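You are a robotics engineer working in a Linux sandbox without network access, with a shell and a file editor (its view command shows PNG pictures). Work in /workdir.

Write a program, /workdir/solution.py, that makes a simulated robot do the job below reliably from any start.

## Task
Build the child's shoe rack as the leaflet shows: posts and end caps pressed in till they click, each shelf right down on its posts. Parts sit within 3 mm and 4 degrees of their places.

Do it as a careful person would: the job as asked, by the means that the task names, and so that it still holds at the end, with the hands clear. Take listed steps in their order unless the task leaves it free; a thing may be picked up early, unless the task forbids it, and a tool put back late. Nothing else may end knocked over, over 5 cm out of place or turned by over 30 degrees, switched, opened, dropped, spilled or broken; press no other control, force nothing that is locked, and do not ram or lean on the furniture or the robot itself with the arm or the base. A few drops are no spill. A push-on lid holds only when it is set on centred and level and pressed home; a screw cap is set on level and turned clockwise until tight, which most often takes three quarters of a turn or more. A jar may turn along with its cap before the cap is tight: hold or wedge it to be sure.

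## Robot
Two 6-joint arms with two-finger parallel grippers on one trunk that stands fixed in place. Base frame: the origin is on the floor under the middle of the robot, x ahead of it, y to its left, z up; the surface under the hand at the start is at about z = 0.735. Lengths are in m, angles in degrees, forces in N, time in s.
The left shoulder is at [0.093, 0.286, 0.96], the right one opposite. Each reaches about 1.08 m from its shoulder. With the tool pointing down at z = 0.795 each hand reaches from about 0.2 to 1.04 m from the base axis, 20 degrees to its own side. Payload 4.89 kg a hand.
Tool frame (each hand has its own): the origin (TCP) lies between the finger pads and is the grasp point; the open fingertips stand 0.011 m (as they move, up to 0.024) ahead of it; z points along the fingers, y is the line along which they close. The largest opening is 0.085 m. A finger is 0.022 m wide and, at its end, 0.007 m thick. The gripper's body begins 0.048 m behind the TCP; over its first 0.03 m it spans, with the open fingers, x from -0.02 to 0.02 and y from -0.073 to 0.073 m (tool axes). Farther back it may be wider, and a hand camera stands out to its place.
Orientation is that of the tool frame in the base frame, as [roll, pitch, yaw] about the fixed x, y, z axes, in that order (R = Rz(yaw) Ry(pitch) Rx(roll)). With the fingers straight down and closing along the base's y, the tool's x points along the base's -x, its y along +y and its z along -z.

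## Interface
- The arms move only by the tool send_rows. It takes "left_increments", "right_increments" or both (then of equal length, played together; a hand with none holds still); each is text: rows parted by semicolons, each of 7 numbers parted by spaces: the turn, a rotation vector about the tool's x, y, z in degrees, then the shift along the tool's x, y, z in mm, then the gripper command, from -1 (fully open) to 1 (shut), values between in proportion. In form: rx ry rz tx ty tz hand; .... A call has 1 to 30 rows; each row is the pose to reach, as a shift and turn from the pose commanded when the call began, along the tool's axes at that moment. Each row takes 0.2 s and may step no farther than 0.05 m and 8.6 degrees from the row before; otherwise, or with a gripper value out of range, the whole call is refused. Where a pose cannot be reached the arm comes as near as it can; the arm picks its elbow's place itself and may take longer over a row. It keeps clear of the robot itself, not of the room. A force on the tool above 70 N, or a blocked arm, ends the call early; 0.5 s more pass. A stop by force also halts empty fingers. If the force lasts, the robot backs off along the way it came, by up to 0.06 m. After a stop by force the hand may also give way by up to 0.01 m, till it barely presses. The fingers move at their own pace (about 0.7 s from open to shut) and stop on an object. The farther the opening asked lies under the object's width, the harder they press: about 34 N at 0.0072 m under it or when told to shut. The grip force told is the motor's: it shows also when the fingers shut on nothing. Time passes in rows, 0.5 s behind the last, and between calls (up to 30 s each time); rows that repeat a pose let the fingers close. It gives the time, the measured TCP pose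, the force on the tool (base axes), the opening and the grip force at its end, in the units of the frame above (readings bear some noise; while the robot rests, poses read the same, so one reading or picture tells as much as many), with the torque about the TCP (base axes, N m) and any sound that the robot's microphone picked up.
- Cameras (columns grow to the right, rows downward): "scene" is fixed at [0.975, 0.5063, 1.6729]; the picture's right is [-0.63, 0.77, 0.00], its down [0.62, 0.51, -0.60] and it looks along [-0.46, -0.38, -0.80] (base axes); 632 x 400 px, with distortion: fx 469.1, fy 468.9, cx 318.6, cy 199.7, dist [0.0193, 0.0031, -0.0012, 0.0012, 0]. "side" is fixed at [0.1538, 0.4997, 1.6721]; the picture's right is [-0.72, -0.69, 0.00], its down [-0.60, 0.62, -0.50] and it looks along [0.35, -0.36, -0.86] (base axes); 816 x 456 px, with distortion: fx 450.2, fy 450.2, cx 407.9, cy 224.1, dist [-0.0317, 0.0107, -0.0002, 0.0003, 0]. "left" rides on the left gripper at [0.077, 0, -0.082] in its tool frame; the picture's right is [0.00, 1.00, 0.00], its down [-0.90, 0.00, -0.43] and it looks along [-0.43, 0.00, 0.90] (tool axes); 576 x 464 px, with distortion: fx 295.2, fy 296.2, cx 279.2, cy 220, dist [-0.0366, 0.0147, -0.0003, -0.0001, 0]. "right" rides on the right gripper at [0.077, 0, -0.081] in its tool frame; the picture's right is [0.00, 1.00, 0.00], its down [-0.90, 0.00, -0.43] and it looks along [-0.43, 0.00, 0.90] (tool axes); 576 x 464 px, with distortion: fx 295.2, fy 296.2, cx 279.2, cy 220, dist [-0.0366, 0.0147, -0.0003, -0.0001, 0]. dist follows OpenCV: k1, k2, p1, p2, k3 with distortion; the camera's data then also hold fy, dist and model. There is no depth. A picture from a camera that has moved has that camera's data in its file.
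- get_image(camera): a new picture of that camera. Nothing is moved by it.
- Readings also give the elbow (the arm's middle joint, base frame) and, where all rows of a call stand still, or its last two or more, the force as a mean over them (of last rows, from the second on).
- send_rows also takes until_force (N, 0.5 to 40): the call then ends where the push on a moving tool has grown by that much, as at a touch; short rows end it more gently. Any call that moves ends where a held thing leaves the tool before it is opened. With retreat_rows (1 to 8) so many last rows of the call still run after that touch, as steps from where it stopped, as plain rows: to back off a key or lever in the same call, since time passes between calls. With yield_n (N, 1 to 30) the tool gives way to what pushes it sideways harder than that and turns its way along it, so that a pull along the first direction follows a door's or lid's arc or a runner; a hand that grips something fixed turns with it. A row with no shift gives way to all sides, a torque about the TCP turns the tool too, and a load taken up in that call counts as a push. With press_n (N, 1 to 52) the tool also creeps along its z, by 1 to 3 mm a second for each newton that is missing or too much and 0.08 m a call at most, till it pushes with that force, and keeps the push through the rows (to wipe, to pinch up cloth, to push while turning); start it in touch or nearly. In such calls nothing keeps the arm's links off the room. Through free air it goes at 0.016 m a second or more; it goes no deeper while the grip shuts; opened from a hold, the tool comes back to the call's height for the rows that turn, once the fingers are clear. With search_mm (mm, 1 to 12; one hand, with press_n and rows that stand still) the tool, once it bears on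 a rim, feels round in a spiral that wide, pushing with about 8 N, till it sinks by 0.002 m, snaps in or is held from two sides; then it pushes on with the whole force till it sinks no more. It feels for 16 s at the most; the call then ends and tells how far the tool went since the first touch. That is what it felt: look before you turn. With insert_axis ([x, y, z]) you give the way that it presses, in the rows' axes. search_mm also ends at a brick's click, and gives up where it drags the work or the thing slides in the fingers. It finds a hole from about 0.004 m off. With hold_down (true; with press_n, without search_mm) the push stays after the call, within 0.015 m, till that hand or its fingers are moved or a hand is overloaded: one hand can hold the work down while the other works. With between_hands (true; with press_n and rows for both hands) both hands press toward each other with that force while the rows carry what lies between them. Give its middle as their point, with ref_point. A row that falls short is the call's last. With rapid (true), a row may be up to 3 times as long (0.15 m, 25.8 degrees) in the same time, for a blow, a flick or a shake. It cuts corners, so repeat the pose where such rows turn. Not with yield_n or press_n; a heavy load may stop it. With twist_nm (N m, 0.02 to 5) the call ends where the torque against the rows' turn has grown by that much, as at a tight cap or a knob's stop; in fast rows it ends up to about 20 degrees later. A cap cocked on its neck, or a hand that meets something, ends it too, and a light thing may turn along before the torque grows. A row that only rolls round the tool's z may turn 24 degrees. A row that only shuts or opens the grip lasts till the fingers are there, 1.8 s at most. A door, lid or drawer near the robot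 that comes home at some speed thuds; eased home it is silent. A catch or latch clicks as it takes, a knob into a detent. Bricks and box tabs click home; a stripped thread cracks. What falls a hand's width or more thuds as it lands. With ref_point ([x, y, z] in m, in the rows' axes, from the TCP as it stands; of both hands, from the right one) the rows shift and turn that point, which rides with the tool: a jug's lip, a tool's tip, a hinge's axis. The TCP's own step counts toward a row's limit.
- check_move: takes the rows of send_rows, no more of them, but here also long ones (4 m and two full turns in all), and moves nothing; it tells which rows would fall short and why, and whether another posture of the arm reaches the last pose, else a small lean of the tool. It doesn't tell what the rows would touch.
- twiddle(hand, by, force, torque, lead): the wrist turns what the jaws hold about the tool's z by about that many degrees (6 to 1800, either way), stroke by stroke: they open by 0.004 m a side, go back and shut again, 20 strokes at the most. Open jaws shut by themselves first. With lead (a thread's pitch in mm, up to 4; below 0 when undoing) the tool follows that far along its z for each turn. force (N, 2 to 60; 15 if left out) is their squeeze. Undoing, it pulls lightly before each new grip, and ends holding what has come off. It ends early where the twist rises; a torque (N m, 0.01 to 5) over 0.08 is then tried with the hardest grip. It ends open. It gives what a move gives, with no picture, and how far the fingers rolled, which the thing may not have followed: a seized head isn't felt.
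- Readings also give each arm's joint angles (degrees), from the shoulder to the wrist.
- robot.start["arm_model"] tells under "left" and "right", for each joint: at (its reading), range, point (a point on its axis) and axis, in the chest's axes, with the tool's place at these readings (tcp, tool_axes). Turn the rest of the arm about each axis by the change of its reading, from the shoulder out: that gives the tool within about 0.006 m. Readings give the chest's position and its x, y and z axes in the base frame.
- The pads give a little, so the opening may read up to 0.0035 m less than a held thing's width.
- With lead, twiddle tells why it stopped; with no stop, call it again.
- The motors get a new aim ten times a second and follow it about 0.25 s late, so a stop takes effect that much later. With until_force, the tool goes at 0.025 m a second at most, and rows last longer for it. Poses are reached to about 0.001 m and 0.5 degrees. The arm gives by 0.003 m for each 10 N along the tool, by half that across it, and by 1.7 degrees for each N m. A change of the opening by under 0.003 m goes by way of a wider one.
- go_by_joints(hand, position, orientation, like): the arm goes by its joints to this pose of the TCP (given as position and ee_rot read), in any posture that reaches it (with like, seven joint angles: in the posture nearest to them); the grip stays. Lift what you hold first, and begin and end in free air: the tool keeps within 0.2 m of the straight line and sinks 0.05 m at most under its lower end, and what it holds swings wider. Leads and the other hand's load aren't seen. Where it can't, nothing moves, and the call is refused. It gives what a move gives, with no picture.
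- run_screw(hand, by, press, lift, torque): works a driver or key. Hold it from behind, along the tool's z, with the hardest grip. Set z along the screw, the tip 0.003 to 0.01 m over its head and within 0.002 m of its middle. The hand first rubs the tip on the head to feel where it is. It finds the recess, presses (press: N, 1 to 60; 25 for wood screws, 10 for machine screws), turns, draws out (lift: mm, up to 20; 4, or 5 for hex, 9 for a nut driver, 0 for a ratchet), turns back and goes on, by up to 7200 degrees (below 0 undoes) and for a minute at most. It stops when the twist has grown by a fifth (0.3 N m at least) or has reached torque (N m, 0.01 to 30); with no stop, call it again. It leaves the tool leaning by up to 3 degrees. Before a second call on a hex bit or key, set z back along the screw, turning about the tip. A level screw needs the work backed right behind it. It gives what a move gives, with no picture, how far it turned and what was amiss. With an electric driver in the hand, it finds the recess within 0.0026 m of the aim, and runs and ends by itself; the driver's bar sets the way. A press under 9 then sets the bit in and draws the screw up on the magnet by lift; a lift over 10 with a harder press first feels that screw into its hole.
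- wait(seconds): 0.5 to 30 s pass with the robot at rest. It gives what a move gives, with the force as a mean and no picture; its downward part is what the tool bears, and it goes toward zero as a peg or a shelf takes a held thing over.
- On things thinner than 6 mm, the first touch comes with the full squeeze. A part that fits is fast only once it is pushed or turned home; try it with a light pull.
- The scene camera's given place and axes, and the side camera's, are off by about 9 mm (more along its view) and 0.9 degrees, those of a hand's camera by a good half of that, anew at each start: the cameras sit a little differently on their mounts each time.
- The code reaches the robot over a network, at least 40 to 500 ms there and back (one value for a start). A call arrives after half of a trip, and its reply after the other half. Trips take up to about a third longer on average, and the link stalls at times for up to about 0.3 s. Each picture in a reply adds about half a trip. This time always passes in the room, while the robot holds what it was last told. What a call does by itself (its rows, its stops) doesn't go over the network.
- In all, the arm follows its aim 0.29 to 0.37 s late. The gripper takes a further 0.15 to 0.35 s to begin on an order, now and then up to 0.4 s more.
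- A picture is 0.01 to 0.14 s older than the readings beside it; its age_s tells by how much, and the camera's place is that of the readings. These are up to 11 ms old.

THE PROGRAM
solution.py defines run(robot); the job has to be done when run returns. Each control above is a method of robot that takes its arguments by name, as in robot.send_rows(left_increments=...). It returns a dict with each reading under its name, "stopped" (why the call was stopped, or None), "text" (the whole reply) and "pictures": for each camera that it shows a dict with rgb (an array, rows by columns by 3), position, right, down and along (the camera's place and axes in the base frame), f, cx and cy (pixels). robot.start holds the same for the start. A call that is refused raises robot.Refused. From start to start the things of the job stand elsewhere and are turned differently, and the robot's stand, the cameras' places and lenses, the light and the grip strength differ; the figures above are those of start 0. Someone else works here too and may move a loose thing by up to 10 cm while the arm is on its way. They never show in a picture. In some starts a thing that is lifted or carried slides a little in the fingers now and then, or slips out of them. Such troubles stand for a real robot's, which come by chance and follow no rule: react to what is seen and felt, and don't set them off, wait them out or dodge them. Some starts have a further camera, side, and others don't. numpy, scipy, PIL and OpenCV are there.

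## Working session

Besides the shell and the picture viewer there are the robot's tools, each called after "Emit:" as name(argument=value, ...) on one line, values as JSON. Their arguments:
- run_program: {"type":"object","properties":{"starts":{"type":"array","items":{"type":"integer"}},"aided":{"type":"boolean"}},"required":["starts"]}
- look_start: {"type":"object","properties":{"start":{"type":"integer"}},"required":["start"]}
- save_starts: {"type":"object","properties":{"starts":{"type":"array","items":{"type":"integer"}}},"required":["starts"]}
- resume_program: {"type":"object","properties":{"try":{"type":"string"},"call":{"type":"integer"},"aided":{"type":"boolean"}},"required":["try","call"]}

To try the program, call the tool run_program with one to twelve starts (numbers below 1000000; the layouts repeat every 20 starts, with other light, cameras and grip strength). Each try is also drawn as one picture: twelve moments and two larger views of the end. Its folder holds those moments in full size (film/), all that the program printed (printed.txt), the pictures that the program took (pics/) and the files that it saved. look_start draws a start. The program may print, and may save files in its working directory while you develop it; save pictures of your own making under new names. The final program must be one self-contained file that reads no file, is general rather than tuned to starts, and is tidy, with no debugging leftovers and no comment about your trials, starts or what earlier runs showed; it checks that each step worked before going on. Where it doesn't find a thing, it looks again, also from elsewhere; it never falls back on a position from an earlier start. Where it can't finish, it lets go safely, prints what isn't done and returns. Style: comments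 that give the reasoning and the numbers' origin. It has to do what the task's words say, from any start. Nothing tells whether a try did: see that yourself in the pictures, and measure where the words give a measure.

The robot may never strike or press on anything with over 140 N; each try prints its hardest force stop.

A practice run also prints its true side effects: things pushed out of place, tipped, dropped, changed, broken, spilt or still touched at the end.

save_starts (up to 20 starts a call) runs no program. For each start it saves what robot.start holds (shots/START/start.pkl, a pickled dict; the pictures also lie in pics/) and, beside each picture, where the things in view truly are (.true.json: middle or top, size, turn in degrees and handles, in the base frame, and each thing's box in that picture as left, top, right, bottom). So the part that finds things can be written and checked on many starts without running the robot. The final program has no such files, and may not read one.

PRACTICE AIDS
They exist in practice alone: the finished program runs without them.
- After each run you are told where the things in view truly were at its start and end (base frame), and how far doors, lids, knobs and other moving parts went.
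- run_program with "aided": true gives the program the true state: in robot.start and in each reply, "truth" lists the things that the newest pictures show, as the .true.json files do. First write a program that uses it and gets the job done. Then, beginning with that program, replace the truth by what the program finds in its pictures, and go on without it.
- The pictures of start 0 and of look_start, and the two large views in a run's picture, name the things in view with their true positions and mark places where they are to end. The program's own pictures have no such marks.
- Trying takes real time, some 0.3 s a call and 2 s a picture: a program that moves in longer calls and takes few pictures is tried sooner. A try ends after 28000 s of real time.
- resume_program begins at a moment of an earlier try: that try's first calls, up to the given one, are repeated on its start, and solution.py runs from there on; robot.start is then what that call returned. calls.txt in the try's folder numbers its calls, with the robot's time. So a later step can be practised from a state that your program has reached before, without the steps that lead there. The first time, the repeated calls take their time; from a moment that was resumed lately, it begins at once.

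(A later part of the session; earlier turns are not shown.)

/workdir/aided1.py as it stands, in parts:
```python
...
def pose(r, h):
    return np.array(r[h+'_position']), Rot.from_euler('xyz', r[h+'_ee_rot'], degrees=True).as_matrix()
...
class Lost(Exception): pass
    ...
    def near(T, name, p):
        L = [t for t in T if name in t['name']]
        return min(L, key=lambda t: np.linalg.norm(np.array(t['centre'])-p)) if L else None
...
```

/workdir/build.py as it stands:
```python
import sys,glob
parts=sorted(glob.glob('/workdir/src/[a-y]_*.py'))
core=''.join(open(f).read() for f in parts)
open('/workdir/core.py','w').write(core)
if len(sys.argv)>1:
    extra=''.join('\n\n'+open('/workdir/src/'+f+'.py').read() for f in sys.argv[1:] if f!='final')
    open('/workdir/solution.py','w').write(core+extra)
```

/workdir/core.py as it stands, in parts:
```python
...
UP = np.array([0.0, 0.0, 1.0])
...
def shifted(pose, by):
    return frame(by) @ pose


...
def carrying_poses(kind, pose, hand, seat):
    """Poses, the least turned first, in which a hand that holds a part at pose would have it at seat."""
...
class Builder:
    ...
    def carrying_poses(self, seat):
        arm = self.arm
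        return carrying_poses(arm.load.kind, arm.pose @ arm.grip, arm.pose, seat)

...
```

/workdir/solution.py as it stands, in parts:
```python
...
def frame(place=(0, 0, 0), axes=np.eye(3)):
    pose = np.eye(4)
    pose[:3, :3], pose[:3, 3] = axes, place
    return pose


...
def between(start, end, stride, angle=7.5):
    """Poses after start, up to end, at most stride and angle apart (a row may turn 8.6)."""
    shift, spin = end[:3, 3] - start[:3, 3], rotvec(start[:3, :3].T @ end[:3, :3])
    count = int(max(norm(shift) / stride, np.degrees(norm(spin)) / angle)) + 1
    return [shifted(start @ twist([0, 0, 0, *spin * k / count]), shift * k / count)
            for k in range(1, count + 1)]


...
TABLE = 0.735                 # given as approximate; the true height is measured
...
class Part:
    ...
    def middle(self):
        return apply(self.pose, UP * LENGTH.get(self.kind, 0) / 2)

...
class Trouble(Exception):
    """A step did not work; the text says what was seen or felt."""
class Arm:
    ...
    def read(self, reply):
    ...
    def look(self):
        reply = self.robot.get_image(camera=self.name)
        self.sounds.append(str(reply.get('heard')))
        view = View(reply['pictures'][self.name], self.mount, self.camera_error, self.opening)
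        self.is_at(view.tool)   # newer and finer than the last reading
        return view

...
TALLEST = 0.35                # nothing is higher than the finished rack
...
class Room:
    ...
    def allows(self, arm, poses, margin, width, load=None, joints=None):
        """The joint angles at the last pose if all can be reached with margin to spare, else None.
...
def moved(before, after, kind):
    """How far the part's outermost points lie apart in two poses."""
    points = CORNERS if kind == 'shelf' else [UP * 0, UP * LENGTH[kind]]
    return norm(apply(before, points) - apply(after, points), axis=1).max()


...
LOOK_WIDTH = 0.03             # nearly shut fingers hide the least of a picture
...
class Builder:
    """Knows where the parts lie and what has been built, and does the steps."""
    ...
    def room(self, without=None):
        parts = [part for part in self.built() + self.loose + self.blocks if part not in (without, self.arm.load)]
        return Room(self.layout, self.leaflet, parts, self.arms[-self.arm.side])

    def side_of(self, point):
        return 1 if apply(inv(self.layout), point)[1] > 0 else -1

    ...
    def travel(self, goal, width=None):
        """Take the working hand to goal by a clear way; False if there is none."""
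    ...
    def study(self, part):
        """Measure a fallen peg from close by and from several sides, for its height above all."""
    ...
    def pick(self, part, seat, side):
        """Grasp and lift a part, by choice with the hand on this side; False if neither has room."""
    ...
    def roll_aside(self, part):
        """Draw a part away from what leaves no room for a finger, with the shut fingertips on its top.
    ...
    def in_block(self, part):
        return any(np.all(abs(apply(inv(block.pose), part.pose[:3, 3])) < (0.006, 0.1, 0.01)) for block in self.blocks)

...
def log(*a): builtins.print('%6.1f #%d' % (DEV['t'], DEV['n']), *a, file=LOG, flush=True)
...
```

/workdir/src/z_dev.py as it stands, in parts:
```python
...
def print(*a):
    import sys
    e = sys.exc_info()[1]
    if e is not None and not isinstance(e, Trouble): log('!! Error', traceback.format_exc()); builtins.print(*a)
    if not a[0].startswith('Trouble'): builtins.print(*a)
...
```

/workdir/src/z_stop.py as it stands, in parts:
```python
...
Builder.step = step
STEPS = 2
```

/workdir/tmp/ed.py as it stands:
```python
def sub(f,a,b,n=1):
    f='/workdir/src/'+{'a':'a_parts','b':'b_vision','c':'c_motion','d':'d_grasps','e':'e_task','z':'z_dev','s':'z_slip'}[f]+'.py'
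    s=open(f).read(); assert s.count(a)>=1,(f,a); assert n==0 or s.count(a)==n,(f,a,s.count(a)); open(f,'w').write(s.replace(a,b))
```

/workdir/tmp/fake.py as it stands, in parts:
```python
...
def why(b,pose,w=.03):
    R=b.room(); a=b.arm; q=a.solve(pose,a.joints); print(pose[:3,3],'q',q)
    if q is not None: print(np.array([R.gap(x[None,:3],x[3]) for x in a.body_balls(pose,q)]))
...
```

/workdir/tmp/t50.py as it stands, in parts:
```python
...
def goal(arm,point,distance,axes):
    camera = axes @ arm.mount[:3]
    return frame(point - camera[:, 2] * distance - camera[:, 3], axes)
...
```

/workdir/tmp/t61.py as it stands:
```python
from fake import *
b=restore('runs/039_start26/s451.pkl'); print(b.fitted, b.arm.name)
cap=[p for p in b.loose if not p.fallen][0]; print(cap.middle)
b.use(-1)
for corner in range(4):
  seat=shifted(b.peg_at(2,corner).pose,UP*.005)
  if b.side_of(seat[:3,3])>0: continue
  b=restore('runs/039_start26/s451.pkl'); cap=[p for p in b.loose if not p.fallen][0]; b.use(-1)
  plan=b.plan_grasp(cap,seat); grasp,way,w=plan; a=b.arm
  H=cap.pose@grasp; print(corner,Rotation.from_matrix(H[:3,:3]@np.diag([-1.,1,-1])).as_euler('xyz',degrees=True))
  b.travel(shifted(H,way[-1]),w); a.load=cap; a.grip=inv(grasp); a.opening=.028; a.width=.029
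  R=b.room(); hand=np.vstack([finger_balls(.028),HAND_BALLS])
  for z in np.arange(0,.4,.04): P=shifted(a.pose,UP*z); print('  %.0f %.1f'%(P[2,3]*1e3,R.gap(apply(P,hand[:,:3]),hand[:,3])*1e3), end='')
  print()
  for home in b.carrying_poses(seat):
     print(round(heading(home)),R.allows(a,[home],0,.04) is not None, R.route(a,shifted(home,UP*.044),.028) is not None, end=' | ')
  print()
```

```bash
cd /workdir && sed -i 's/if b.side_of(seat\[:3,3\])>0: continue/if b.side_of(seat[:3,3])<0: continue/' tmp/t61.py && cat >> tmp/t61.py <<'E'
  home=b.carrying_poses(seat)[0]; ahead=np.r_[-home[:2,0],0]/norm(home[:2,0]); G=shifted(home,UP*.044+ahead*.02); print('other',b.arms[1].pose[:3,3]*1e3); np.set_printoptions(precision=3); why(b,home); why(b,G); why(b,shifted(G,UP*.05))
E
tmp/r tmp/t61.py
```

```text
{(0, 1), (1, 2), (0, 0), (1, 1), (0, 3), (0, 2), (1, 0), (1, 3)} left
[ 0.49 -0.16  0.76]
1 [  0. -15.   0.]
  826 41.7  866 42.4  906 46.0  946 45.5  986 41.7  1026 47.4  1066 65.5  1106 86.9  1146 377.5  1186 417.5
-180 True False | 150 False False | -150 True True | 120 False False | -120 True True | 90 False False | -90 True False | 60 False False | -60 False False | 30 False False | -30 False False | 0 False False | 
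other [ 459.1   449.73 1185.26]
[0.645 0.206 1.09 ] q [40.679 48.495  0.    32.463 92.451 99.71  39.7  ]
[0.447 0.436 0.386 0.344 0.311 0.286 0.166 0.223 0.148 0.132 0.18  0.168 0.16  0.155 0.18  0.185 0.214]
[0.665 0.206 1.134] q None
[0.665 0.206 1.184] q None
3 [0. 0. 0.]
  827 48.0  867 49.5  907 51.8  947 50.1  987 48.0  1027 54.8  1067 70.1  1107 91.1  1147 379.2  1187 419.2
-180 True True | 150 True True | -150 True True | 120 True True | -120 True True | 90 True True | -90 True True | 60 True True | -60 True True | 30 False False | -30 True True | 0 True True | 
other [ 459.096  449.73  1185.26 ]
[0.456 0.208 1.09 ] q [47.456 33.908  0.    53.373 87.289 89.997 47.456]
[0.513 0.455 0.391 0.332 0.279 0.235 0.131 0.178 0.101 0.079 0.137 0.128 0.122 0.119 0.168 0.16  0.159]
[0.476 0.208 1.134] q [46.318 36.947  0.    41.896 78.85  89.997 46.317]
[0.505 0.445 0.382 0.325 0.274 0.232 0.12  0.172 0.093 0.073 0.125 0.121 0.12  0.109 0.15  0.146 0.149]
[0.476 0.208 1.184] q [46.318 40.185  0.    28.764 68.956 89.997 46.318]
[0.49  0.433 0.372 0.316 0.267 0.228 0.116 0.168 0.088 0.068 0.12  0.113 0.101 0.093 0.125 0.127 0.143]
```

```bash
cd /workdir && cat tmp/ed.py && cat > tmp/e70.py <<'E'
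from ed import sub
sub('e','''        goal = frame(point - camera[:, 2] * distance - camera[:, 3], axes)
        return self.arm.look() if self.travel(goal, LOOK_WIDTH) else None
''','''        goal = frame(point - camera[:, 2] * distance - camera[:, 3], axes)
        # At full stretch the hand may get in from aside and then be unable to rise above the rack.
        way_up = between(goal, shifted(goal, UP * max(0, TABLE + TALLEST - goal[2, 3])), 0.03)
        if self.room().allows(self.arm, way_up, 0.003, LOOK_WIDTH) is None:
            return None
        return self.arm.look() if self.travel(goal, LOOK_WIDTH) else None
''')
sub('e','''self.side_of(socket.middle + part.middle - self.layout[:3, 3])):''','''self.side_of(socket.middle)):''')
sub('e','''            side = self.side_of(socket.middle)
            return (moved(part.pose, socket.pose, part.kind) > 0.02, self.in_block(part),
                    part.kind == 'post' and self.side_of(part.middle) != side, side != self.arm.side, corner,
                    abs(part.middle[1] - socket.middle[1] - 0.08 * side))
''','''            side = self.side_of(socket.middle)
            across = side * (socket.middle[1] - part.middle[1])
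            return (moved(part.pose, socket.pose, part.kind) > 0.02, self.in_block(part), across > 0.29,
                    side != self.arm.side, corner, abs(across + 0.08))
''')
sub('e','''"""Posts that stand free go first; then the working hand's side, far before near."""''','''"""Posts that stand free go first, and none round the rack; the working hand's side, far before near."""''')
sub('e','''room.allows(arm, [end, shifted(end, UP * 0.06)], 0, wide, joints=joints) is not None''','''room.allows(arm, [end, shifted(end, (0.02, 0, 0.05))], 0, wide, joints=joints) is not None''')
sub('e','''        A peg rolls half as far as the tips go, and they are 0.022 wide: so a stroke is short.
''','''        A peg rolls half as far as the tips go, and they are 0.022 wide: so a stroke is short.
        False if there is no room for that either.
''')
sub('e','''                part.pose = shifted(part.pose, stroke / 2)
                return
        raise Trouble(f'there is no room to get at the {part.name}')
''','''                part.pose = shifted(part.pose, stroke / 2)
                return True
        return False
''')
sub('e','''        if not self.pick(part, None, self.arm.side):
            return self.roll_aside(part)
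''','''        # As long as it stays where it is, grasping and rolling take turns.
        tried = sum(norm(part.middle - place) < 0.006 for place in self.tackled)
        self.tackled.append(part.middle)
        if tried % 2 and self.roll_aside(part):
            return
        if not self.pick(part, None, self.side_of(part.middle)):
            if not self.roll_aside(part):
                raise Trouble(f'there is no room to get at the {part.name}')
            return
''')
sub('e','''        self.setbacks = 0                     # steps''','''        self.tackled = []                     # places from which a part was to be set out
        self.setbacks = 0                     # steps''')
E
tmp/r tmp/e70.py
python3 - <<'E'
s=open('/workdir/tmp/mkres.py').read()
s=s.replace("src=run\n","run=os.environ.get('FIRST',run)\n")
open('/workdir/tmp/mkres.py','w').write(s)
E
FIRST=030_start26 tmp/r tmp/mkres.py 039_start26 887 && python3 build.py z_dev z_resume z_stop && sed -i 's/^STEPS = 2/STEPS = 6/' solution.py
```

```text
def sub(f,a,b,n=1):
    f='/workdir/src/'+{'a':'a_parts','b':'b_vision','c':'c_motion','d':'d_grasps','e':'e_task','z':'z_dev','s':'z_slip'}[f]+'.py'
    s=open(f).read(); assert s.count(a)>=1,(f,a); assert n==0 or s.count(a)==n,(f,a,s.count(a)); open(f,'w').write(s.replace(a,b))
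```

Emit:
resume_program(try="039_start26", call=887, aided=true)

```text
start 26: the program ran to its end; ended at 1724 s after 86 calls; force stops 0; side effects: none; picture: runs/040_start26/film.png
truly, at the start (base frame, m): blue rack shelf middle [0.552, 0.087, 0.761], turned -91.0 degrees; yellow rack shelf middle [0.453, 0.392, 0.761], turned -91.0 degrees; red rack shelf middle [0.441, -0.213, 0.761], turned -91.0 degrees; steel post middle [0.632, 0.449, 0.817], turned -91.0 degrees; steel post middle [0.631, 0.397, 0.817], turned -91.0 degrees; steel post middle [0.63, 0.345, 0.817], turned -91.0 degrees; steel post middle [0.629, 0.293, 0.817], turned -91.0 degrees; steel post middle [0.621, -0.121, 0.817], turned -91.0 degrees; steel post middle [0.62, -0.173, 0.817], turned -91.0 degrees; steel post middle [0.619, -0.225, 0.817], turned -91.0 degrees; steel post middle [0.618, -0.277, 0.817], turned -91.0 degrees; end cap middle [0.383, 0.227, 0.758], turned -24.0 degrees; end cap middle [0.378, 0.121, 0.758], turned -91.0 degrees; end cap middle [0.376, 0.061, 0.758], turned -91.0 degrees; end cap middle [0.375, 0.001, 0.758], turned -91.0 degrees; post block middle [0.619, -0.199, 0.754], turned -91.0 degrees
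truly, at the end (base frame, m): blue rack shelf middle [0.552, 0.087, 0.761], turned -91.0 degrees; yellow rack shelf middle [0.552, 0.087, 0.905], turned -91.0 degrees; red rack shelf middle [0.552, 0.086, 1.049], turned -91.0 degrees; steel post middle [0.458, 0.209, 0.977], turned -91.0 degrees; steel post middle [0.65, 0.206, 0.977], turned -91.0 degrees; steel post middle [0.458, 0.209, 0.833], turned -91.0 degrees; steel post middle [0.65, 0.206, 0.833], turned -91.0 degrees; steel post middle [0.646, -0.036, 0.833], turned -91.0 degrees; steel post middle [0.454, -0.033, 0.833], turned -91.0 degrees; steel post middle [0.646, -0.036, 0.977], turned -91.0 degrees; steel post middle [0.454, -0.033, 0.977], turned -91.0 degrees; end cap middle [0.65, 0.206, 1.067], turned -152.0 degrees; end cap middle [0.646, -0.036, 1.067], turned -12.0 degrees; end cap middle [0.458, 0.209, 1.067], turned -83.0 degrees; end cap middle [0.454, -0.033, 1.067], turned 48.0 degrees
The shoe rack is built.
```

```bash
cd /workdir && grep -vE "settle|rack p" runs/040_start26/log.txt | cut -c1-170 | head -60
```

```text
   0.0 #887 == search level 2 11
1631.3 #929   found p19 cpu 17 missing 0 0 
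      cap [ 574.5 -183.2  757. ] yaw -89.1 tilt 81.4 vs truth [-1.5 -0.2  1. ] tilt 74
1631.3 #929 == set_out level 2 11
1647.3 #937   study p23 cap [ 575.2 -182.9  756.5] yaw -89.0 tilt 74.0 vs truth [-0.8  0.1  0.5] tilt 74
1647.3 #937   grasp right [-29.8 -14.6 108.2] slant 55 at [-14.2  -8.2  32. ] way (4, array([-5.1,  0. , 46.9])) w 35 cpu 2.3
1668.0 #945     r [ 528.7 -202.2  778.9] [0.7, 0.5, 0.4] 0.0274 4 stopped in row 
1670.9 #947   put down cap [ 545.1 -211.2  758. ] yaw -1.2 tilt 0.0 vs truth [-0.9  1.8  0. ] tilt 0
1670.9 #947 == fit_peg level 2 11
1676.7 #948   grasp left False cpu 4.3
1681.9 #949   grasp right [ 0.   0.  -1.2] slant 0 at [ 0.   0.  33.5] way (1, array([ 0., -0., 50.])) w 40 cpu 0.1
1685.0 #951   locate p24 0.93 cap [ 545.5 -214.1  758.1] yaw 0.0 tilt 0.0 vs truth [-0.5 -1.1  0.1] tilt 0
1686.2 #953   locate p25 0.94 cap [ 545.3 -213.9  758.1] yaw 0.0 tilt 0.0 vs truth [-0.7 -0.9  0.1] tilt 0
1701.8 #959   held p26 0.84 d [-0.  -0.2 -0.1] cap [ 475.8  209.4 1113.4] yaw 0.0 tilt 0.3 vs truth [-1.2 -0.6 -0.6] tilt 1 
1704.6 #962   held p27 0.75 d [ 0.2 -0.  -0.2] cap [ 455.9  209.1 1090.9] yaw -0.0 tilt 0.3 vs truth [-1.1  0.1 -0.1] tilt 1 
1707.6 #963     r [ 458.7  208.5 1090.5] [0.0, -0.2, 1.5] 0.0276 10 stopped in row 
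1709.1 #964     r [ 458.8  208.6 1090.3] [-1.5, 0.7, 2.2] 0.0276 13 stopped in row 
1709.1 #964   push short -1.1  
1717.1 #969     r [ 455.8  209.8 1105.4] [-0.7, 0.0, 22.7] 0.0001 30  snap
1718.2 #970   PRESS short 0.0 snap
1724.0 #973 end cpu 28
```

```bash
cd /workdir && cat >> solution.py <<'E'

_so = Builder.set_out
def so(self, part):
    if not DEV.get('rolled'):
        DEV['rolled'] = 1; self.study(part)
        for k in range(2):
            log('roll ->', self.roll_aside(part)); self.study(part)
        self.setbacks = 99; return
    _so(self, part)
Builder.set_out = so
E
grep -l "no room to g" runs/*/log.txt | while read f; do echo $f $(grep -c "no room to g" $f) $(grep -B4 -m1 "no room to g" $f | grep study | cut -c1-110); done
```

```text
runs/019_start14/log.txt 6
runs/019_start4/log.txt 6
runs/020_start14/log.txt 10 568.3 #337 study p111 post [591.7 -74.7 794.7] yaw -176.9 tilt 83.3 vs truth [ 81.7 -0.7 -38.3] tilt 0
runs/020_start4/log.txt 28 248.8 #168 study p59 post [ 744.7 -168.5 749.5] yaw 134.5 tilt 83.8 vs truth [ 1.7 0.5 -0.5] tilt 95
runs/026_start10/log.txt 26 198.2 #112 study p43 post [ 479.3 -104.2 766.7] yaw 2.8 tilt 77.9 vs truth [ 2.3 1.8 -1.3] tilt 103
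runs/026_start12/log.txt 7
runs/026_start4/log.txt 2 560.1 #338 study p128 post [702.1 24.8 760.7] yaw -94.2 tilt 92.6 vs truth [ 18.1 97.8 -72.3] tilt 0
runs/036_start35/log.txt 1
runs/039_start26/log.txt 1 513.1 #329 study p21 cap [607.6 -73.2 756.6] yaw -84.0 tilt 74.7 vs truth [-1.4 -0.2 0.6] tilt 74
```

Emit:
resume_program(try="039_start26", call=887, aided=true)

```text
start 26: the program ran to its end; ended at 1865 s after 175 calls; force stops 0; side effects: none; picture: runs/041_start26/film.png
truly, at the start (base frame, m): blue rack shelf middle [0.552, 0.087, 0.761], turned -91.0 degrees; yellow rack shelf middle [0.453, 0.392, 0.761], turned -91.0 degrees; red rack shelf middle [0.441, -0.213, 0.761], turned -91.0 degrees; steel post middle [0.632, 0.449, 0.817], turned -91.0 degrees; steel post middle [0.631, 0.397, 0.817], turned -91.0 degrees; steel post middle [0.63, 0.345, 0.817], turned -91.0 degrees; steel post middle [0.629, 0.293, 0.817], turned -91.0 degrees; steel post middle [0.621, -0.121, 0.817], turned -91.0 degrees; steel post middle [0.62, -0.173, 0.817], turned -91.0 degrees; steel post middle [0.619, -0.225, 0.817], turned -91.0 degrees; steel post middle [0.618, -0.277, 0.817], turned -91.0 degrees; end cap middle [0.383, 0.227, 0.758], turned -24.0 degrees; end cap middle [0.378, 0.121, 0.758], turned -91.0 degrees; end cap middle [0.376, 0.061, 0.758], turned -91.0 degrees; end cap middle [0.375, 0.001, 0.758], turned -91.0 degrees; post block middle [0.619, -0.199, 0.754], turned -91.0 degrees
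truly, at the end (base frame, m): blue rack shelf middle [0.552, 0.086, 0.761], turned -91.0 degrees; yellow rack shelf middle [0.552, 0.087, 0.905], turned -91.0 degrees; red rack shelf middle [0.551, 0.087, 1.049], turned -91.0 degrees; steel post middle [0.457, 0.209, 0.977], turned -91.0 degrees; steel post middle [0.649, 0.206, 0.977], turned -91.0 degrees; steel post middle [0.458, 0.209, 0.833], turned -91.0 degrees; steel post middle [0.65, 0.206, 0.833], turned -91.0 degrees; steel post middle [0.646, -0.036, 0.833], turned -91.0 degrees; steel post middle [0.454, -0.033, 0.833], turned -91.0 degrees; steel post middle [0.646, -0.036, 0.977], turned -91.0 degrees; steel post middle [0.454, -0.033, 0.977], turned -91.0 degrees; end cap middle [0.649, 0.207, 1.067], turned -152.0 degrees; end cap middle [0.646, -0.035, 1.067], turned -12.0 degrees; end cap middle [0.457, 0.209, 1.067], turned -139.0 degrees; end cap middle [0.454, -0.033, 1.067], turned 49.0 degrees
The shoe rack is built.
906:there are not two places to look from; 962:the fingers met something on their way t
```

```bash
cd /workdir && grep -vE "settle|rack p" runs/041_start26/log.txt | cut -c1-170 | head -32; sed -n '888,908p' runs/041_start26/calls.txt | tr '\n' ';'
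```

```text
   0.0 #887 == search level 2 11
1588.7 #904   found p7 cpu 3 missing 0 0 
      cap [ 574.4 -182.8  756.9] yaw -88.4 tilt 80.3 vs truth [-1.6  0.2  0.9] tilt 74
1597.0 #906 !! study: there are not two places to look from (pic 8, share 0.18)
1598.9 #907 == search level 2 11
1666.5 #949   found p28 cpu 14 missing 0 0 
      cap [ 574.4 -183.2  757. ] yaw -88.0 tilt 81.9 vs truth [-1.6 -0.2  1. ] tilt 74
1666.5 #949 == set_out level 2 11
1684.3 #958   study p32 cap [ 575.  -182.8  756.5] yaw -88.8 tilt 73.9 vs truth [-1.   0.2  0.5] tilt 74
1684.3 #958   grasp right [ 14.4   3.3 -83.8] slant 70 at [-18.2  -4.9  27.3] way (4, array([ 0.,  0., 48.])) w 35 cpu 1.7
1694.2 #962     r [ 569.  -188.9  782.8] [-0.4, -0.9, 1.1] 0.0348 10 stopped in row 
1694.2 #962 !! pick: the fingers met something on their way to the cap (pic 32, share 0.97)
1699.9 #964 == search level 2 11
1761.2 #1006   found p52 cpu 16 missing 0 0 
      cap [ 574.7 -183.2  756.6] yaw -88.5 tilt 75.3 vs truth [-1.3 -0.2  0.6] tilt 74
1761.2 #1006 == set_out level 2 11
1775.2 #1014   study p56 cap [ 575.1 -182.8  756.5] yaw -89.0 tilt 74.0 vs truth [-0.9  0.2  0.5] tilt 74
1779.8 #1016     r [ 582.5 -188.2  795.9] [0.1, -0.9, 0.9] 0.0 3 stopped in row 
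1784.0 #1018   ROLL [-14.   0.   0.] right cap [ 561.1 -182.8  756.5] yaw -89.0 tilt 74.0 vs truth [-2.9 -1.8  0.5] tilt 74
1784.0 #1018 == set_out level 2 11
1792.8 #1026   study p60 cap [ 563.  -181.5  757.1] yaw -99.3 tilt 83.1 vs truth [-1.  -0.5  1.1] tilt 74
1792.8 #1026   grasp right [  0.  -48.1  80.7] slant 35 at [-11.5   0.   36.9] way (4, array([-5.1,  0. , 46.9])) w 40 cpu 0.4
1812.0 #1034     r [ 557.8 -154.   785.4] [-0.3, 0.0, 2.2] 0.0279 4 stopped in row 
1814.7 #1036   put down cap [ 547.1 -152.   758. ] yaw -1.2 tilt 0.0 vs truth [2.1 1.  0. ] tilt 0
1814.7 #1036 == fit_peg level 2 11
1817.5 #1037   grasp left False cpu 4.1
1822.5 #1038   grasp right [ 0.   0.  -1.2] slant 0 at [ 0.   0.  33.5] way (1, array([ 0., -0., 50.])) w 40 cpu 0.2
1825.7 #1040   locate p61 0.90 cap [ 543.9 -154.1  758. ] yaw 0.0 tilt 0.0 vs truth [-1.1 -1.1  0. ] tilt 0
1826.8 #1042   locate p62 0.73 cap [ 543.8 -154.   757.8] yaw 0.0 tilt 0.0 vs truth [-1.2 -1.  -0.2] tilt 0
1842.3 #1048   held p63 0.87 d [ 0.5 -0.4 -0.5] cap [ 477.3  207.1 1118.2] yaw -0.0 tilt 0.2 vs truth [-1.7  0.1 -0.8] tilt 0 
1845.0 #1051   held p64 0.86 d [ 0.3 -0.  -0.2] cap [ 455.4  208.4 1090.9] yaw -0.0 tilt 0.2 vs truth [-1.6 -0.6 -0.1] tilt 0 
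1848.0 #1052     r [ 454.8  208.9 1090.4] [-0.3, 0.9, 0.9] 0.0276 10 stopped in row 
888 1569.2 s send_rows;889 1569.3 s get_image;890 1571.5 s send_rows;891 1571.6 s get_image;892 1573.4 s send_rows;893 1573.5 s get_image;894 1576.6 s send_rows;895 1576.7 s get_image;896 1580.0 s send_rows;897 1582.6 s send_rows;898 1582.7 s get_image;899 1584.7 s send_rows;900 1584.8 s get_image;901 1586.6 s send_rows;902 1586.7 s get_image;903 1588.7 s send_rows;904 1588.8 s get_image;905 1597.0 s send_rows;906 1597.1 s get_image;907 1598.9 s send_rows;908 1603.2 s send_rows;
```

```bash
cd /workdir; for k in 24 35 39 30 33; do echo "--- $k"; grep -E "FORCED|== fit_shelf|== set_out|push short|PRESS|put down" runs/036_start$k/log.txt | awk '/FORCED|fit_shelf|set_out|put down/{print; f=1; next} f&&/push|PRESS/{print; f=0}' | cut -c1-90 | head -24; done
```

```text
--- 24
 158.6 #108 == fit_shelf level 0 4
 184.9 #125 FORCED yellow [-24.7  56.7 211.8]
 208.8 #144 == fit_shelf level 0 4
 220.1 #145 == set_out level 0 4
 244.8 #157   put down yellow [511.3 345.3 760.9] yaw -0.1 tilt 0.0 vs truth [ 1.3  0.3 -0
 244.8 #157 == fit_shelf level 0 4
 265.9 #171 FORCED yellow [-92.7 301.9 163.7]
 293.0 #191 == fit_shelf level 0 4
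 333.6 #214   push short -0.9  
 446.6 #288 == fit_shelf level 1 8
 471.7 #304 FORCED red [ -58.8 -156.2  346.4]
 495.4 #323 == fit_shelf level 1 8
 505.8 #324 == set_out level 1 8
 528.7 #338   put down red [ 510.9 -287.1  761.5] yaw 0.0 tilt 179.6 vs truth [-2.1 -0.1  
 528.7 #338 == fit_shelf level 1 8
 528.7 #338 == set_out level 1 8
 585.8 #362   put down red [497.2 344.6 760.9] yaw -0.1 tilt 0.0 vs truth [-2.8 -0.4 -0.1]
 585.8 #362 == fit_shelf level 1 8
 612.2 #376 FORCED red [-71.2 203.3 345.4]
 638.6 #396 == fit_shelf level 1 8
 649.0 #397 == set_out level 1 8
 683.1 #421 == fit_shelf level 1 8
 692.4 #422 == set_out level 1 8
 713.5 #434   put down red [497.9 372.8 761.2] yaw -0.2 tilt 179.9 vs truth [ 0.9 -0.2  0.
--- 35
 176.4 #104   put down post [812.6 392.4 805.1] yaw 0.0 tilt 0.0 vs truth [ 87.6 -10.6 -11
 248.0 #144 == set_out level 0 3
 334.9 #181 == set_out level 0 3
 442.5 #238   push short -0.3 snap 
 445.6 #240 == set_out level 0 4
 492.1 #258   put down post [872.4 391.5 744.1] yaw 38.6 tilt 89.9 vs truth [-0.6  3.5 -0.
 492.1 #258 == set_out level 0 4
 533.7 #276   put down post [872.9 390.7 805.1] yaw 0.0 tilt 0.0 vs truth [0.9 1.7 0.1] ti
 533.7 #276 == fit_shelf level 0 4
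 564.1 #292 FORCED yellow [ -0.    0.7 201.4]
 595.2 #312 == fit_shelf level 0 4
 635.9 #330   push short -0.7  
 703.3 #358   put down post [ 811.6 -267.6  805.1] yaw 0.0 tilt 0.0 vs truth [-1.4 -0.6  0
 727.5 #373   push short -0.8 snap 
 828.2 #432 == fit_shelf level 1 8
 856.7 #447 FORCED red [ -34.5 -101.9  350.9]
 883.3 #466 == fit_shelf level 1 8
 893.9 #467 == set_out level 1 8
 921.9 #480   put down red [ 564.1 -210.8  761.1] yaw 0.0 tilt 0.0 vs truth [0.1 0.2 0.1] 
 921.9 #480 == fit_shelf level 1 8
 953.4 #495 FORCED red [ -83.5 -289.7  337.2]
 987.4 #515 == fit_shelf level 1 8
1028.0 #534   push short -0.3  
--- 39
 169.6 #117 == fit_shelf level 0 4
 190.1 #131 FORCED yellow [-55.6 159.  203.6]
 247.5 #167 == fit_shelf level 0 4
 247.5 #167 == set_out level 0 4
 286.4 #178   put down yellow [396.3 288.2 760.8] yaw 0.5 tilt 0.0 vs truth [ 0.3  0.2 -0.
 286.4 #178 == fit_shelf level 0 4
 307.9 #192 FORCED yellow [-66.1 190.4 203.9]
 372.0 #229 == fit_shelf level 0 4
 372.0 #229 == set_out level 0 4
 407.0 #240   put down yellow [396.2 287.6 760.8] yaw 0.5 tilt 0.0 vs truth [ 1.2 -0.4 -0.
 407.0 #240 == fit_shelf level 0 4
 435.5 #257   push short -0.4  
 539.3 #326 == fit_shelf level 1 8
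 560.5 #341 FORCED red [-107.3 -343.5  287.4]
 589.0 #360 == fit_shelf level 1 8
 626.6 #379 FORCED red [ -1.7  -3.2 339.1]
 656.7 #399 == fit_shelf level 1 8
--- 30
 183.7 #119 == fit_shelf level 0 4
 226.2 #152 FORCED yellow [ -0.8  -3.5 209.6]
 252.8 #171 == fit_shelf level 0 4
 285.7 #186   push short -0.5 snap 
 364.1 #234 == fit_shelf level 1 8
 394.6 #249 FORCED red [-28.  -74.1 352.1]
 423.7 #268 == fit_shelf level 1 8
 434.2 #269 == set_out level 1 8
 461.6 #281   put down red [ 361.2 -307.4  761.4] yaw 0.2 tilt 0.0 vs truth [ 1.2 -0.4  0.
 461.6 #281 == fit_shelf level 1 8
 488.0 #296 FORCED red [ -63.2 -206.   344.5]
 521.4 #316 == fit_shelf level 1 8
 531.6 #317 == set_out level 1 8
 555.0 #328   put down red [ 347.9 -304.1  761.4] yaw 0.2 tilt 0.0 vs truth [-2.1 -0.1  0.
 555.0 #328 == fit_shelf level 1 8
 589.5 #346   push short 0.0  
--- 33
 196.6 #109 == fit_shelf level 0 4
 228.2 #125 FORCED yellow [ -1.5  -0.6 190.6]
 269.6 #146 == fit_shelf level 0 4
 282.2 #147 == set_out level 0 4
 309.9 #159   put down yellow [462.3 294.4 761.1] yaw 0.0 tilt 0.0 vs truth [-0.7 -0.6  0.
 309.9 #159 == fit_shelf level 0 4
 336.6 #173 FORCED yellow [-68.1 236.6 200.3]
 369.9 #193 == fit_shelf level 0 4
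 382.2 #194 == set_out level 0 4
 423.8 #215 == fit_shelf level 0 4
 436.5 #216 == set_out level 0 4
 460.8 #227   put down yellow [447.  293.8 761.1] yaw 0.0 tilt 0.0 vs truth [-0.  -0.2  0.
 460.8 #227 == fit_shelf level 0 4
 498.7 #246   push short -0.1  
 629.2 #316 == fit_shelf level 1 8
 660.1 #331 FORCED red [-13.3 -53.7 352.3]
 692.2 #350 == fit_shelf level 1 8
 703.5 #351 == set_out level 1 8
 735.0 #363   put down red [ 463.  -312.   761.1] yaw 0.0 tilt 0.0 vs truth [0.  1.  0.1] 
 735.0 #363 == fit_shelf level 1 8
 768.5 #379 FORCED red [ -39.2 -139.1  348.3]
 804.0 #399 == fit_shelf level 1 8
 815.4 #400 == set_out level 1 8
 842.9 #411   put down red [ 463.7 -311.8  761.1] yaw 0.0 tilt 0.0 vs truth [0.7 0.2 0.1] 
```

```bash
cd /workdir && python3 build.py z_dev && python3 -c "import solution"
```

```text
(no output)
```

Emit:
run_program(starts=[24,58,59,55,42,43], aided=true)

```text
start 24: the program ran to its end; ended at 551 s after 341 calls; force stops 0; side effects: none; picture: runs/042_start24/film.png
truly, at the start (base frame, m): blue rack shelf middle [0.594, 0.053, 0.761], turned 87.0 degrees; yellow rack shelf middle [0.497, 0.345, 0.761], turned -90.0 degrees; red rack shelf middle [0.497, -0.261, 0.761], turned -90.0 degrees; steel post middle [0.675, 0.405, 0.817], turned -90.0 degrees; steel post middle [0.675, 0.353, 0.817], turned -90.0 degrees; steel post middle [0.675, 0.301, 0.817], turned -90.0 degrees; steel post middle [0.675, 0.249, 0.817], turned -90.0 degrees; steel post middle [0.675, -0.165, 0.817], turned -90.0 degrees; steel post middle [0.675, -0.217, 0.817], turned -90.0 degrees; steel post middle [0.675, -0.269, 0.817], turned -90.0 degrees; steel post middle [0.675, -0.321, 0.817], turned -90.0 degrees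; end cap middle [0.416, 0.164, 0.758], turned 168.0 degrees; end cap middle [0.427, 0.072, 0.758], turned -90.0 degrees; end cap middle [0.427, 0.012, 0.758], turned -90.0 degrees; end cap middle [0.427, -0.048, 0.758], turned -90.0 degrees; post block middle [0.675, -0.243, 0.754], turned -90.0 degrees
truly, at the end (base frame, m): blue rack shelf middle [0.594, 0.052, 0.761], turned 88.0 degrees; yellow rack shelf middle [0.594, 0.052, 0.905], turned -93.0 degrees; red rack shelf middle [0.595, 0.052, 1.049], turned -93.0 degrees; steel post middle [0.504, 0.177, 0.977], turned -90.0 degrees; steel post middle [0.696, 0.169, 0.977], turned -90.0 degrees; steel post middle [0.503, 0.177, 0.833], turned -90.0 degrees; steel post middle [0.695, 0.169, 0.833], turned -90.0 degrees; steel post middle [0.685, -0.073, 0.833], turned -90.0 degrees; steel post middle [0.493, -0.065, 0.833], turned -90.0 degrees; steel post middle [0.685, -0.073, 0.977], turned -90.0 degrees; steel post middle [0.493, -0.064, 0.977], turned -90.0 degrees; end cap middle [0.696, 0.169, 1.067], turned 171.0 degrees; end cap middle [0.505, 0.178, 1.067], turned -90.0 degrees; end cap middle [0.493, -0.064, 1.067], turned -88.0 degrees; end cap middle [0.685, -0.073, 1.067], turned -92.0 degrees
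The shoe rack is built.

start 58: the program ran to its end; ended at 551 s after 350 calls; force stops 0; side effects: none; picture: runs/042_start58/film.png
truly, at the start (base frame, m): blue rack shelf middle [0.602, -0.008, 0.761], turned -90.0 degrees; yellow rack shelf middle [0.477, 0.334, 0.761], turned 96.0 degrees; red rack shelf middle [0.497, -0.311, 0.761], turned -90.0 degrees; steel post middle [0.675, 0.355, 0.817], turned -90.0 degrees; steel post middle [0.675, 0.303, 0.817], turned -90.0 degrees; steel post middle [0.675, 0.251, 0.817], turned -90.0 degrees; steel post middle [0.675, 0.199, 0.817], turned -90.0 degrees; steel post middle [0.675, -0.215, 0.817], turned -90.0 degrees; steel post middle [0.675, -0.267, 0.817], turned -90.0 degrees; steel post middle [0.675, -0.319, 0.817], turned -90.0 degrees; steel post middle [0.675, -0.371, 0.817], turned -90.0 degrees; end cap middle [0.429, 0.091, 0.758], turned 77.0 degrees; end cap middle [0.441, 0.007, 0.758], turned -118.0 degrees; end cap middle [0.427, -0.038, 0.758], turned -90.0 degrees; end cap middle [0.449, -0.132, 0.758], turned -109.0 degrees; post block middle [0.675, 0.277, 0.754], turned -90.0 degrees
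truly, at the end (base frame, m): blue rack shelf middle [0.602, -0.009, 0.761], turned -90.0 degrees; yellow rack shelf middle [0.602, -0.009, 0.905], turned 90.0 degrees; red rack shelf middle [0.603, -0.009, 1.049], turned -90.0 degrees; steel post middle [0.506, 0.112, 0.977], turned -90.0 degrees; steel post middle [0.698, 0.112, 0.977], turned -90.0 degrees; steel post middle [0.505, 0.112, 0.833], turned -90.0 degrees; steel post middle [0.697, 0.112, 0.833], turned -90.0 degrees; steel post middle [0.698, -0.13, 0.833], turned -90.0 degrees; steel post middle [0.506, -0.13, 0.833], turned -89.0 degrees; steel post middle [0.698, -0.13, 0.977], turned -90.0 degrees; steel post middle [0.506, -0.13, 0.977], turned -90.0 degrees; end cap middle [0.698, 0.112, 1.067], turned 79.0 degrees; end cap middle [0.506, 0.112, 1.067], turned -113.0 degrees; end cap middle [0.507, -0.13, 1.067], turned -88.0 degrees; end cap middle [0.699, -0.13, 1.067], turned -108.0 degrees
The shoe rack is built.

start 59: the program ran to its end; ended at 572 s after 337 calls; force stops 0; side effects: none; picture: runs/042_start59/film.png
truly, at the start (base frame, m): blue rack shelf middle [0.502, -0.015, 0.761], turned -90.0 degrees; yellow rack shelf middle [0.395, 0.288, 0.761], turned -90.0 degrees; red rack shelf middle [0.397, -0.357, 0.761], turned 95.0 degrees; steel post middle [0.573, 0.349, 0.817], turned -90.0 degrees; steel post middle [0.573, 0.297, 0.817], turned -90.0 degrees; steel post middle [0.573, 0.245, 0.817], turned -90.0 degrees; steel post middle [0.574, 0.193, 0.817], turned -90.0 degrees; steel post middle [0.577, -0.221, 0.817], turned -90.0 degrees; steel post middle [0.577, -0.273, 0.817], turned -90.0 degrees; steel post middle [0.577, -0.325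, 0.817], turned -90.0 degrees; steel post middle [0.578, -0.377, 0.817], turned -90.0 degrees; end cap middle [0.328, 0.121, 0.758], turned 7.0 degrees; end cap middle [0.327, 0.014, 0.758], turned -90.0 degrees; end cap middle [0.327, -0.046, 0.758], turned -90.0 degrees; end cap middle [0.328, -0.106, 0.758], turned -90.0 degrees; post block middle [0.573, 0.271, 0.754], turned -90.0 degrees
truly, at the end (base frame, m): blue rack shelf middle [0.502, -0.016, 0.761], turned -89.0 degrees; yellow rack shelf middle [0.503, -0.017, 0.905], turned -89.0 degrees; red rack shelf middle [0.503, -0.017, 1.049], turned 91.0 degrees; steel post middle [0.404, 0.103, 0.977], turned -90.0 degrees; steel post middle [0.596, 0.106, 0.977], turned -90.0 degrees; steel post middle [0.404, 0.103, 0.833], turned -90.0 degrees; steel post middle [0.596, 0.107, 0.833], turned -89.0 degrees; steel post middle [0.601, -0.135, 0.833], turned -89.0 degrees; steel post middle [0.409, -0.139, 0.833], turned -89.0 degrees; steel post middle [0.601, -0.136, 0.977], turned -90.0 degrees; steel post middle [0.409, -0.139, 0.977], turned -90.0 degrees; end cap middle [0.596, 0.106, 1.067], turned 9.0 degrees; end cap middle [0.404, 0.102, 1.067], turned -88.0 degrees; end cap middle [0.409, -0.14, 1.067], turned -86.0 degrees; end cap middle [0.601, -0.136, 1.067], turned -87.0 degrees
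The shoe rack is built.

start 55: the program ran to its end; ended at 601 s after 307 calls; force stops 0; side effects: none; picture: runs/042_start55/film.png
truly, at the start (base frame, m): blue rack shelf middle [0.652, 0.092, 0.761], turned -90.0 degrees; yellow rack shelf middle [0.547, 0.395, 0.761], turned -90.0 degrees; red rack shelf middle [0.547, -0.211, 0.761], turned -90.0 degrees; steel post middle [0.725, 0.455, 0.817], turned -90.0 degrees; steel post middle [0.725, 0.403, 0.817], turned -90.0 degrees; steel post middle [0.725, 0.351, 0.817], turned -90.0 degrees; steel post middle [0.725, 0.299, 0.817], turned -90.0 degrees; steel post middle [0.725, -0.115, 0.817], turned -90.0 degrees; steel post middle [0.725, -0.167, 0.817], turned -90.0 degrees; steel post middle [0.725, -0.219, 0.817], turned -90.0 degrees; steel post middle [0.725, -0.271, 0.817], turned -90.0 degrees; end cap middle [0.501, 0.215, 0.758], turned 89.0 degrees; end cap middle [0.477, 0.122, 0.758], turned -90.0 degrees; end cap middle [0.477, 0.062, 0.758], turned -90.0 degrees; end cap middle [0.477, 0.002, 0.758], turned -90.0 degrees; post block middle [0.725, 0.377, 0.754], turned -90.0 degrees
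truly, at the end (base frame, m): blue rack shelf middle [0.652, 0.091, 0.761], turned -90.0 degrees; yellow rack shelf middle [0.652, 0.091, 0.905], turned -90.0 degrees; red rack shelf middle [0.653, 0.091, 1.049], turned -90.0 degrees; steel post middle [0.556, 0.212, 0.977], turned -90.0 degrees; steel post middle [0.748, 0.212, 0.977], turned -90.0 degrees; steel post middle [0.555, 0.212, 0.833], turned -79.0 degrees; steel post middle [0.747, 0.213, 0.833], turned -90.0 degrees; steel post middle [0.748, -0.029, 0.833], turned -90.0 degrees; steel post middle [0.556, -0.03, 0.833], turned -90.0 degrees; steel post middle [0.748, -0.03, 0.977], turned -90.0 degrees; steel post middle [0.556, -0.03, 0.977], turned -90.0 degrees; end cap middle [0.748, 0.212, 1.067], turned 90.0 degrees; end cap middle [0.556, 0.212, 1.067], turned -88.0 degrees; end cap middle [0.557, -0.03, 1.067], turned -87.0 degrees; end cap middle [0.749, -0.03, 1.067], turned -90.0 degrees
The shoe rack is built.

start 42: the program ran to its end; ended at 572 s after 305 calls; force stops 0; side effects: none; picture: runs/042_start42/film.png
truly, at the start (base frame, m): blue rack shelf middle [0.602, -0.008, 0.761], turned -90.0 degrees; yellow rack shelf middle [0.497, 0.295, 0.761], turned -90.0 degrees; red rack shelf middle [0.504, -0.345, 0.761], turned 93.0 degrees; steel post middle [0.675, 0.355, 0.817], turned -90.0 degrees; steel post middle [0.675, 0.303, 0.817], turned -90.0 degrees; steel post middle [0.675, 0.251, 0.817], turned -90.0 degrees; steel post middle [0.675, 0.199, 0.817], turned -90.0 degrees; steel post middle [0.675, -0.215, 0.817], turned -90.0 degrees; steel post middle [0.675, -0.267, 0.817], turned -90.0 degrees; steel post middle [0.675, -0.319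, 0.817], turned -90.0 degrees; steel post middle [0.675, -0.371, 0.817], turned -90.0 degrees; end cap middle [0.405, 0.126, 0.758], turned -62.0 degrees; end cap middle [0.427, 0.022, 0.758], turned -90.0 degrees; end cap middle [0.408, -0.029, 0.758], turned -45.0 degrees; end cap middle [0.399, -0.132, 0.758], turned 82.0 degrees; beige work board middle [0.547, -0.008, 0.739], turned -90.0 degrees
truly, at the end (base frame, m): blue rack shelf middle [0.602, -0.008, 0.761], turned -90.0 degrees; yellow rack shelf middle [0.602, -0.008, 0.905], turned -90.0 degrees; red rack shelf middle [0.603, -0.008, 1.049], turned 90.0 degrees; steel post middle [0.506, 0.113, 0.977], turned -90.0 degrees; steel post middle [0.698, 0.113, 0.977], turned -89.0 degrees; steel post middle [0.506, 0.113, 0.833], turned -90.0 degrees; steel post middle [0.698, 0.113, 0.833], turned -90.0 degrees; steel post middle [0.698, -0.129, 0.833], turned -90.0 degrees; steel post middle [0.506, -0.129, 0.833], turned -90.0 degrees; steel post middle [0.698, -0.129, 0.977], turned -90.0 degrees; steel post middle [0.506, -0.129, 0.977], turned -90.0 degrees; end cap middle [0.699, 0.113, 1.067], turned -63.0 degrees; end cap middle [0.507, 0.113, 1.067], turned -86.0 degrees; end cap middle [0.507, -0.129, 1.067], turned -48.0 degrees; end cap middle [0.699, -0.129, 1.067], turned 81.0 degrees
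The shoe rack is built.

start 43: the program ran to its end; ended at 488 s after 324 calls; force stops 0; side effects: none; picture: runs/042_start43/film.png
truly, at the start (base frame, m): blue rack shelf middle [0.603, 0.048, 0.761], turned -89.0 degrees; yellow rack shelf middle [0.493, 0.349, 0.761], turned -89.0 degrees; red rack shelf middle [0.504, -0.257, 0.761], turned -89.0 degrees; steel post middle [0.67, 0.412, 0.817], turned -89.0 degrees; steel post middle [0.671, 0.36, 0.817], turned -89.0 degrees; steel post middle [0.672, 0.308, 0.817], turned -89.0 degrees; steel post middle [0.673, 0.256, 0.817], turned -89.0 degrees; steel post middle [0.68, -0.158, 0.817], turned -89.0 degrees; steel post middle [0.681, -0.21, 0.817], turned -89.0 degrees; steel post middle [0.682, -0.262, 0.817], turned -89.0 degrees; steel post middle [0.683, -0.314, 0.817], turned -89.0 degrees; end cap middle [0.408, 0.165, 0.758], turned -53.0 degrees; end cap middle [0.435, 0.063, 0.758], turned 95.0 degrees; end cap middle [0.429, 0.015, 0.758], turned -89.0 degrees; end cap middle [0.406, -0.072, 0.758], turned -34.0 degrees; post block middle [0.671, 0.334, 0.754], turned -89.0 degrees
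truly, at the end (base frame, m): blue rack shelf middle [0.603, 0.048, 0.761], turned -89.0 degrees; yellow rack shelf middle [0.604, 0.048, 0.905], turned -89.0 degrees; red rack shelf middle [0.604, 0.048, 1.049], turned -89.0 degrees; steel post middle [0.505, 0.167, 0.977], turned -89.0 degrees; steel post middle [0.697, 0.171, 0.977], turned -89.0 degrees; steel post middle [0.505, 0.167, 0.833], turned -89.0 degrees; steel post middle [0.697, 0.171, 0.833], turned -89.0 degrees; steel post middle [0.701, -0.071, 0.833], turned -89.0 degrees; steel post middle [0.509, -0.075, 0.833], turned -89.0 degrees; steel post middle [0.702, -0.071, 0.977], turned -89.0 degrees; steel post middle [0.51, -0.075, 0.977], turned -89.0 degrees; end cap middle [0.698, 0.171, 1.067], turned -53.0 degrees; end cap middle [0.506, 0.167, 1.067], turned 97.0 degrees; end cap middle [0.51, -0.075, 1.067], turned -86.0 degrees; end cap middle [0.702, -0.071, 1.067], turned -32.0 degrees
The shoe rack is built.
```

View /workdir/runs/042_start24/film.png

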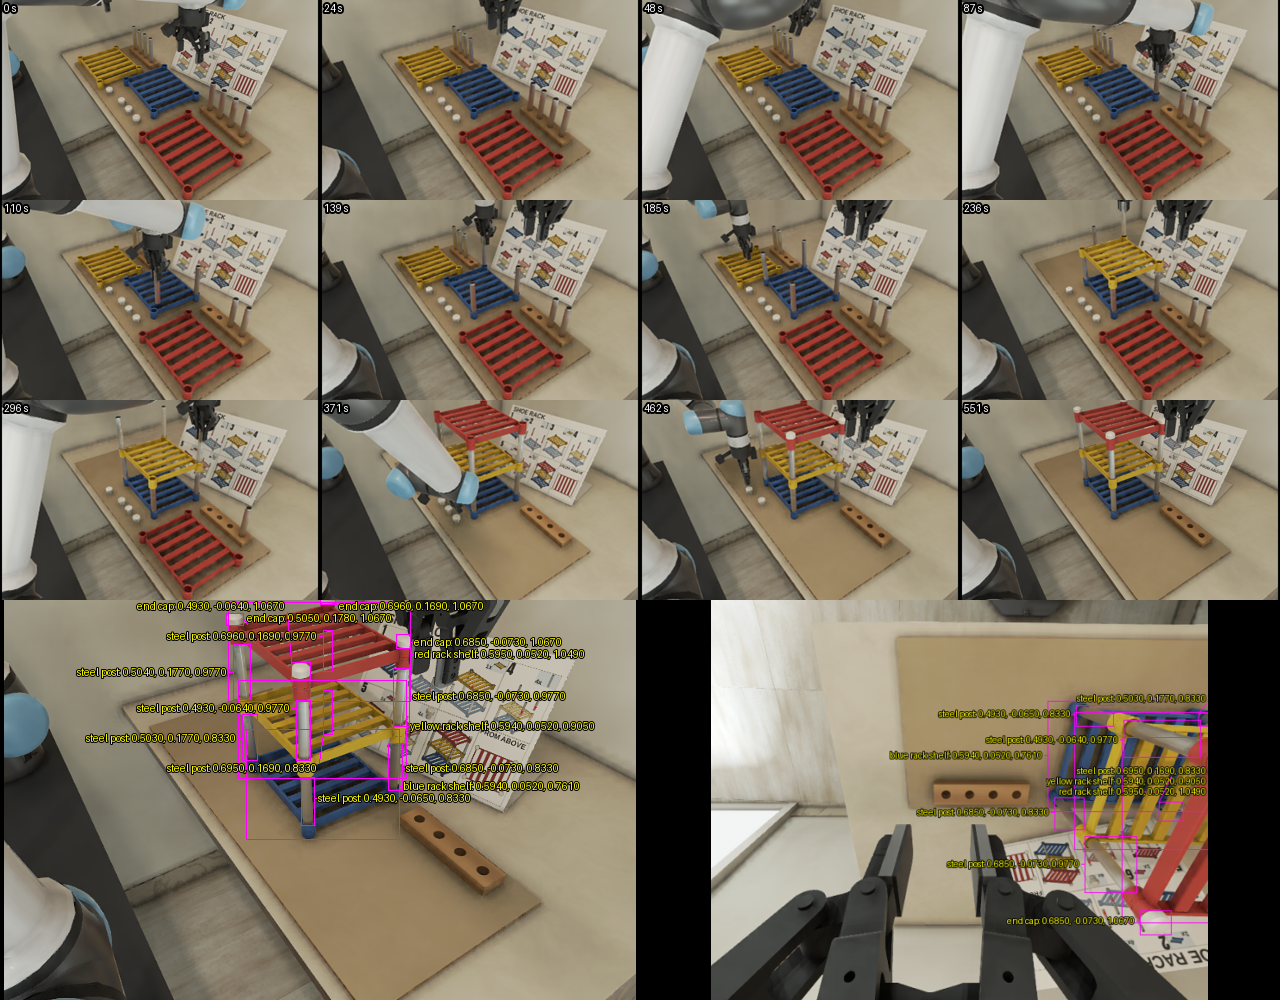

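```bash
cd /workdir; cp core.py tmp/sol_042.py; grep -cE "SLID" runs/042_*/log.txt; grep -E "!!|MISS|end cpu" runs/042_*/log.txt | cut -c1-150; ls runs/042_start24 | grep -v pkl; ls runs/042_start24/film
```

```text
runs/042_start24/log.txt:0
runs/042_start42/log.txt:2
runs/042_start43/log.txt:0
runs/042_start55/log.txt:2
runs/042_start58/log.txt:0
runs/042_start59/log.txt:2
runs/042_start24/log.txt: 550.6 #341 end cpu 45
runs/042_start42/log.txt: 571.4 #305 end cpu 38
runs/042_start43/log.txt: 488.4 #324 end cpu 39
runs/042_start55/log.txt: 600.5 #307 end cpu 38
runs/042_start58/log.txt: 550.5 #350 end cpu 43
runs/042_start59/log.txt: 571.5 #337 end cpu 48
calls.txt
film
film.png
log.txt
pics
printed.txt
solution.py
00_0s.png
01_24s.png
02_48s.png
03_87s.png
04_110s.png
05_139s.png
06_185s.png
07_236s.png
08_296s.png
09_371s.png
10_462s.png
11_551s.png
```

```bash
cd /workdir && python3 build.py z_dev z_slip && python3 -c "import solution"
```

```text
(no output)
```

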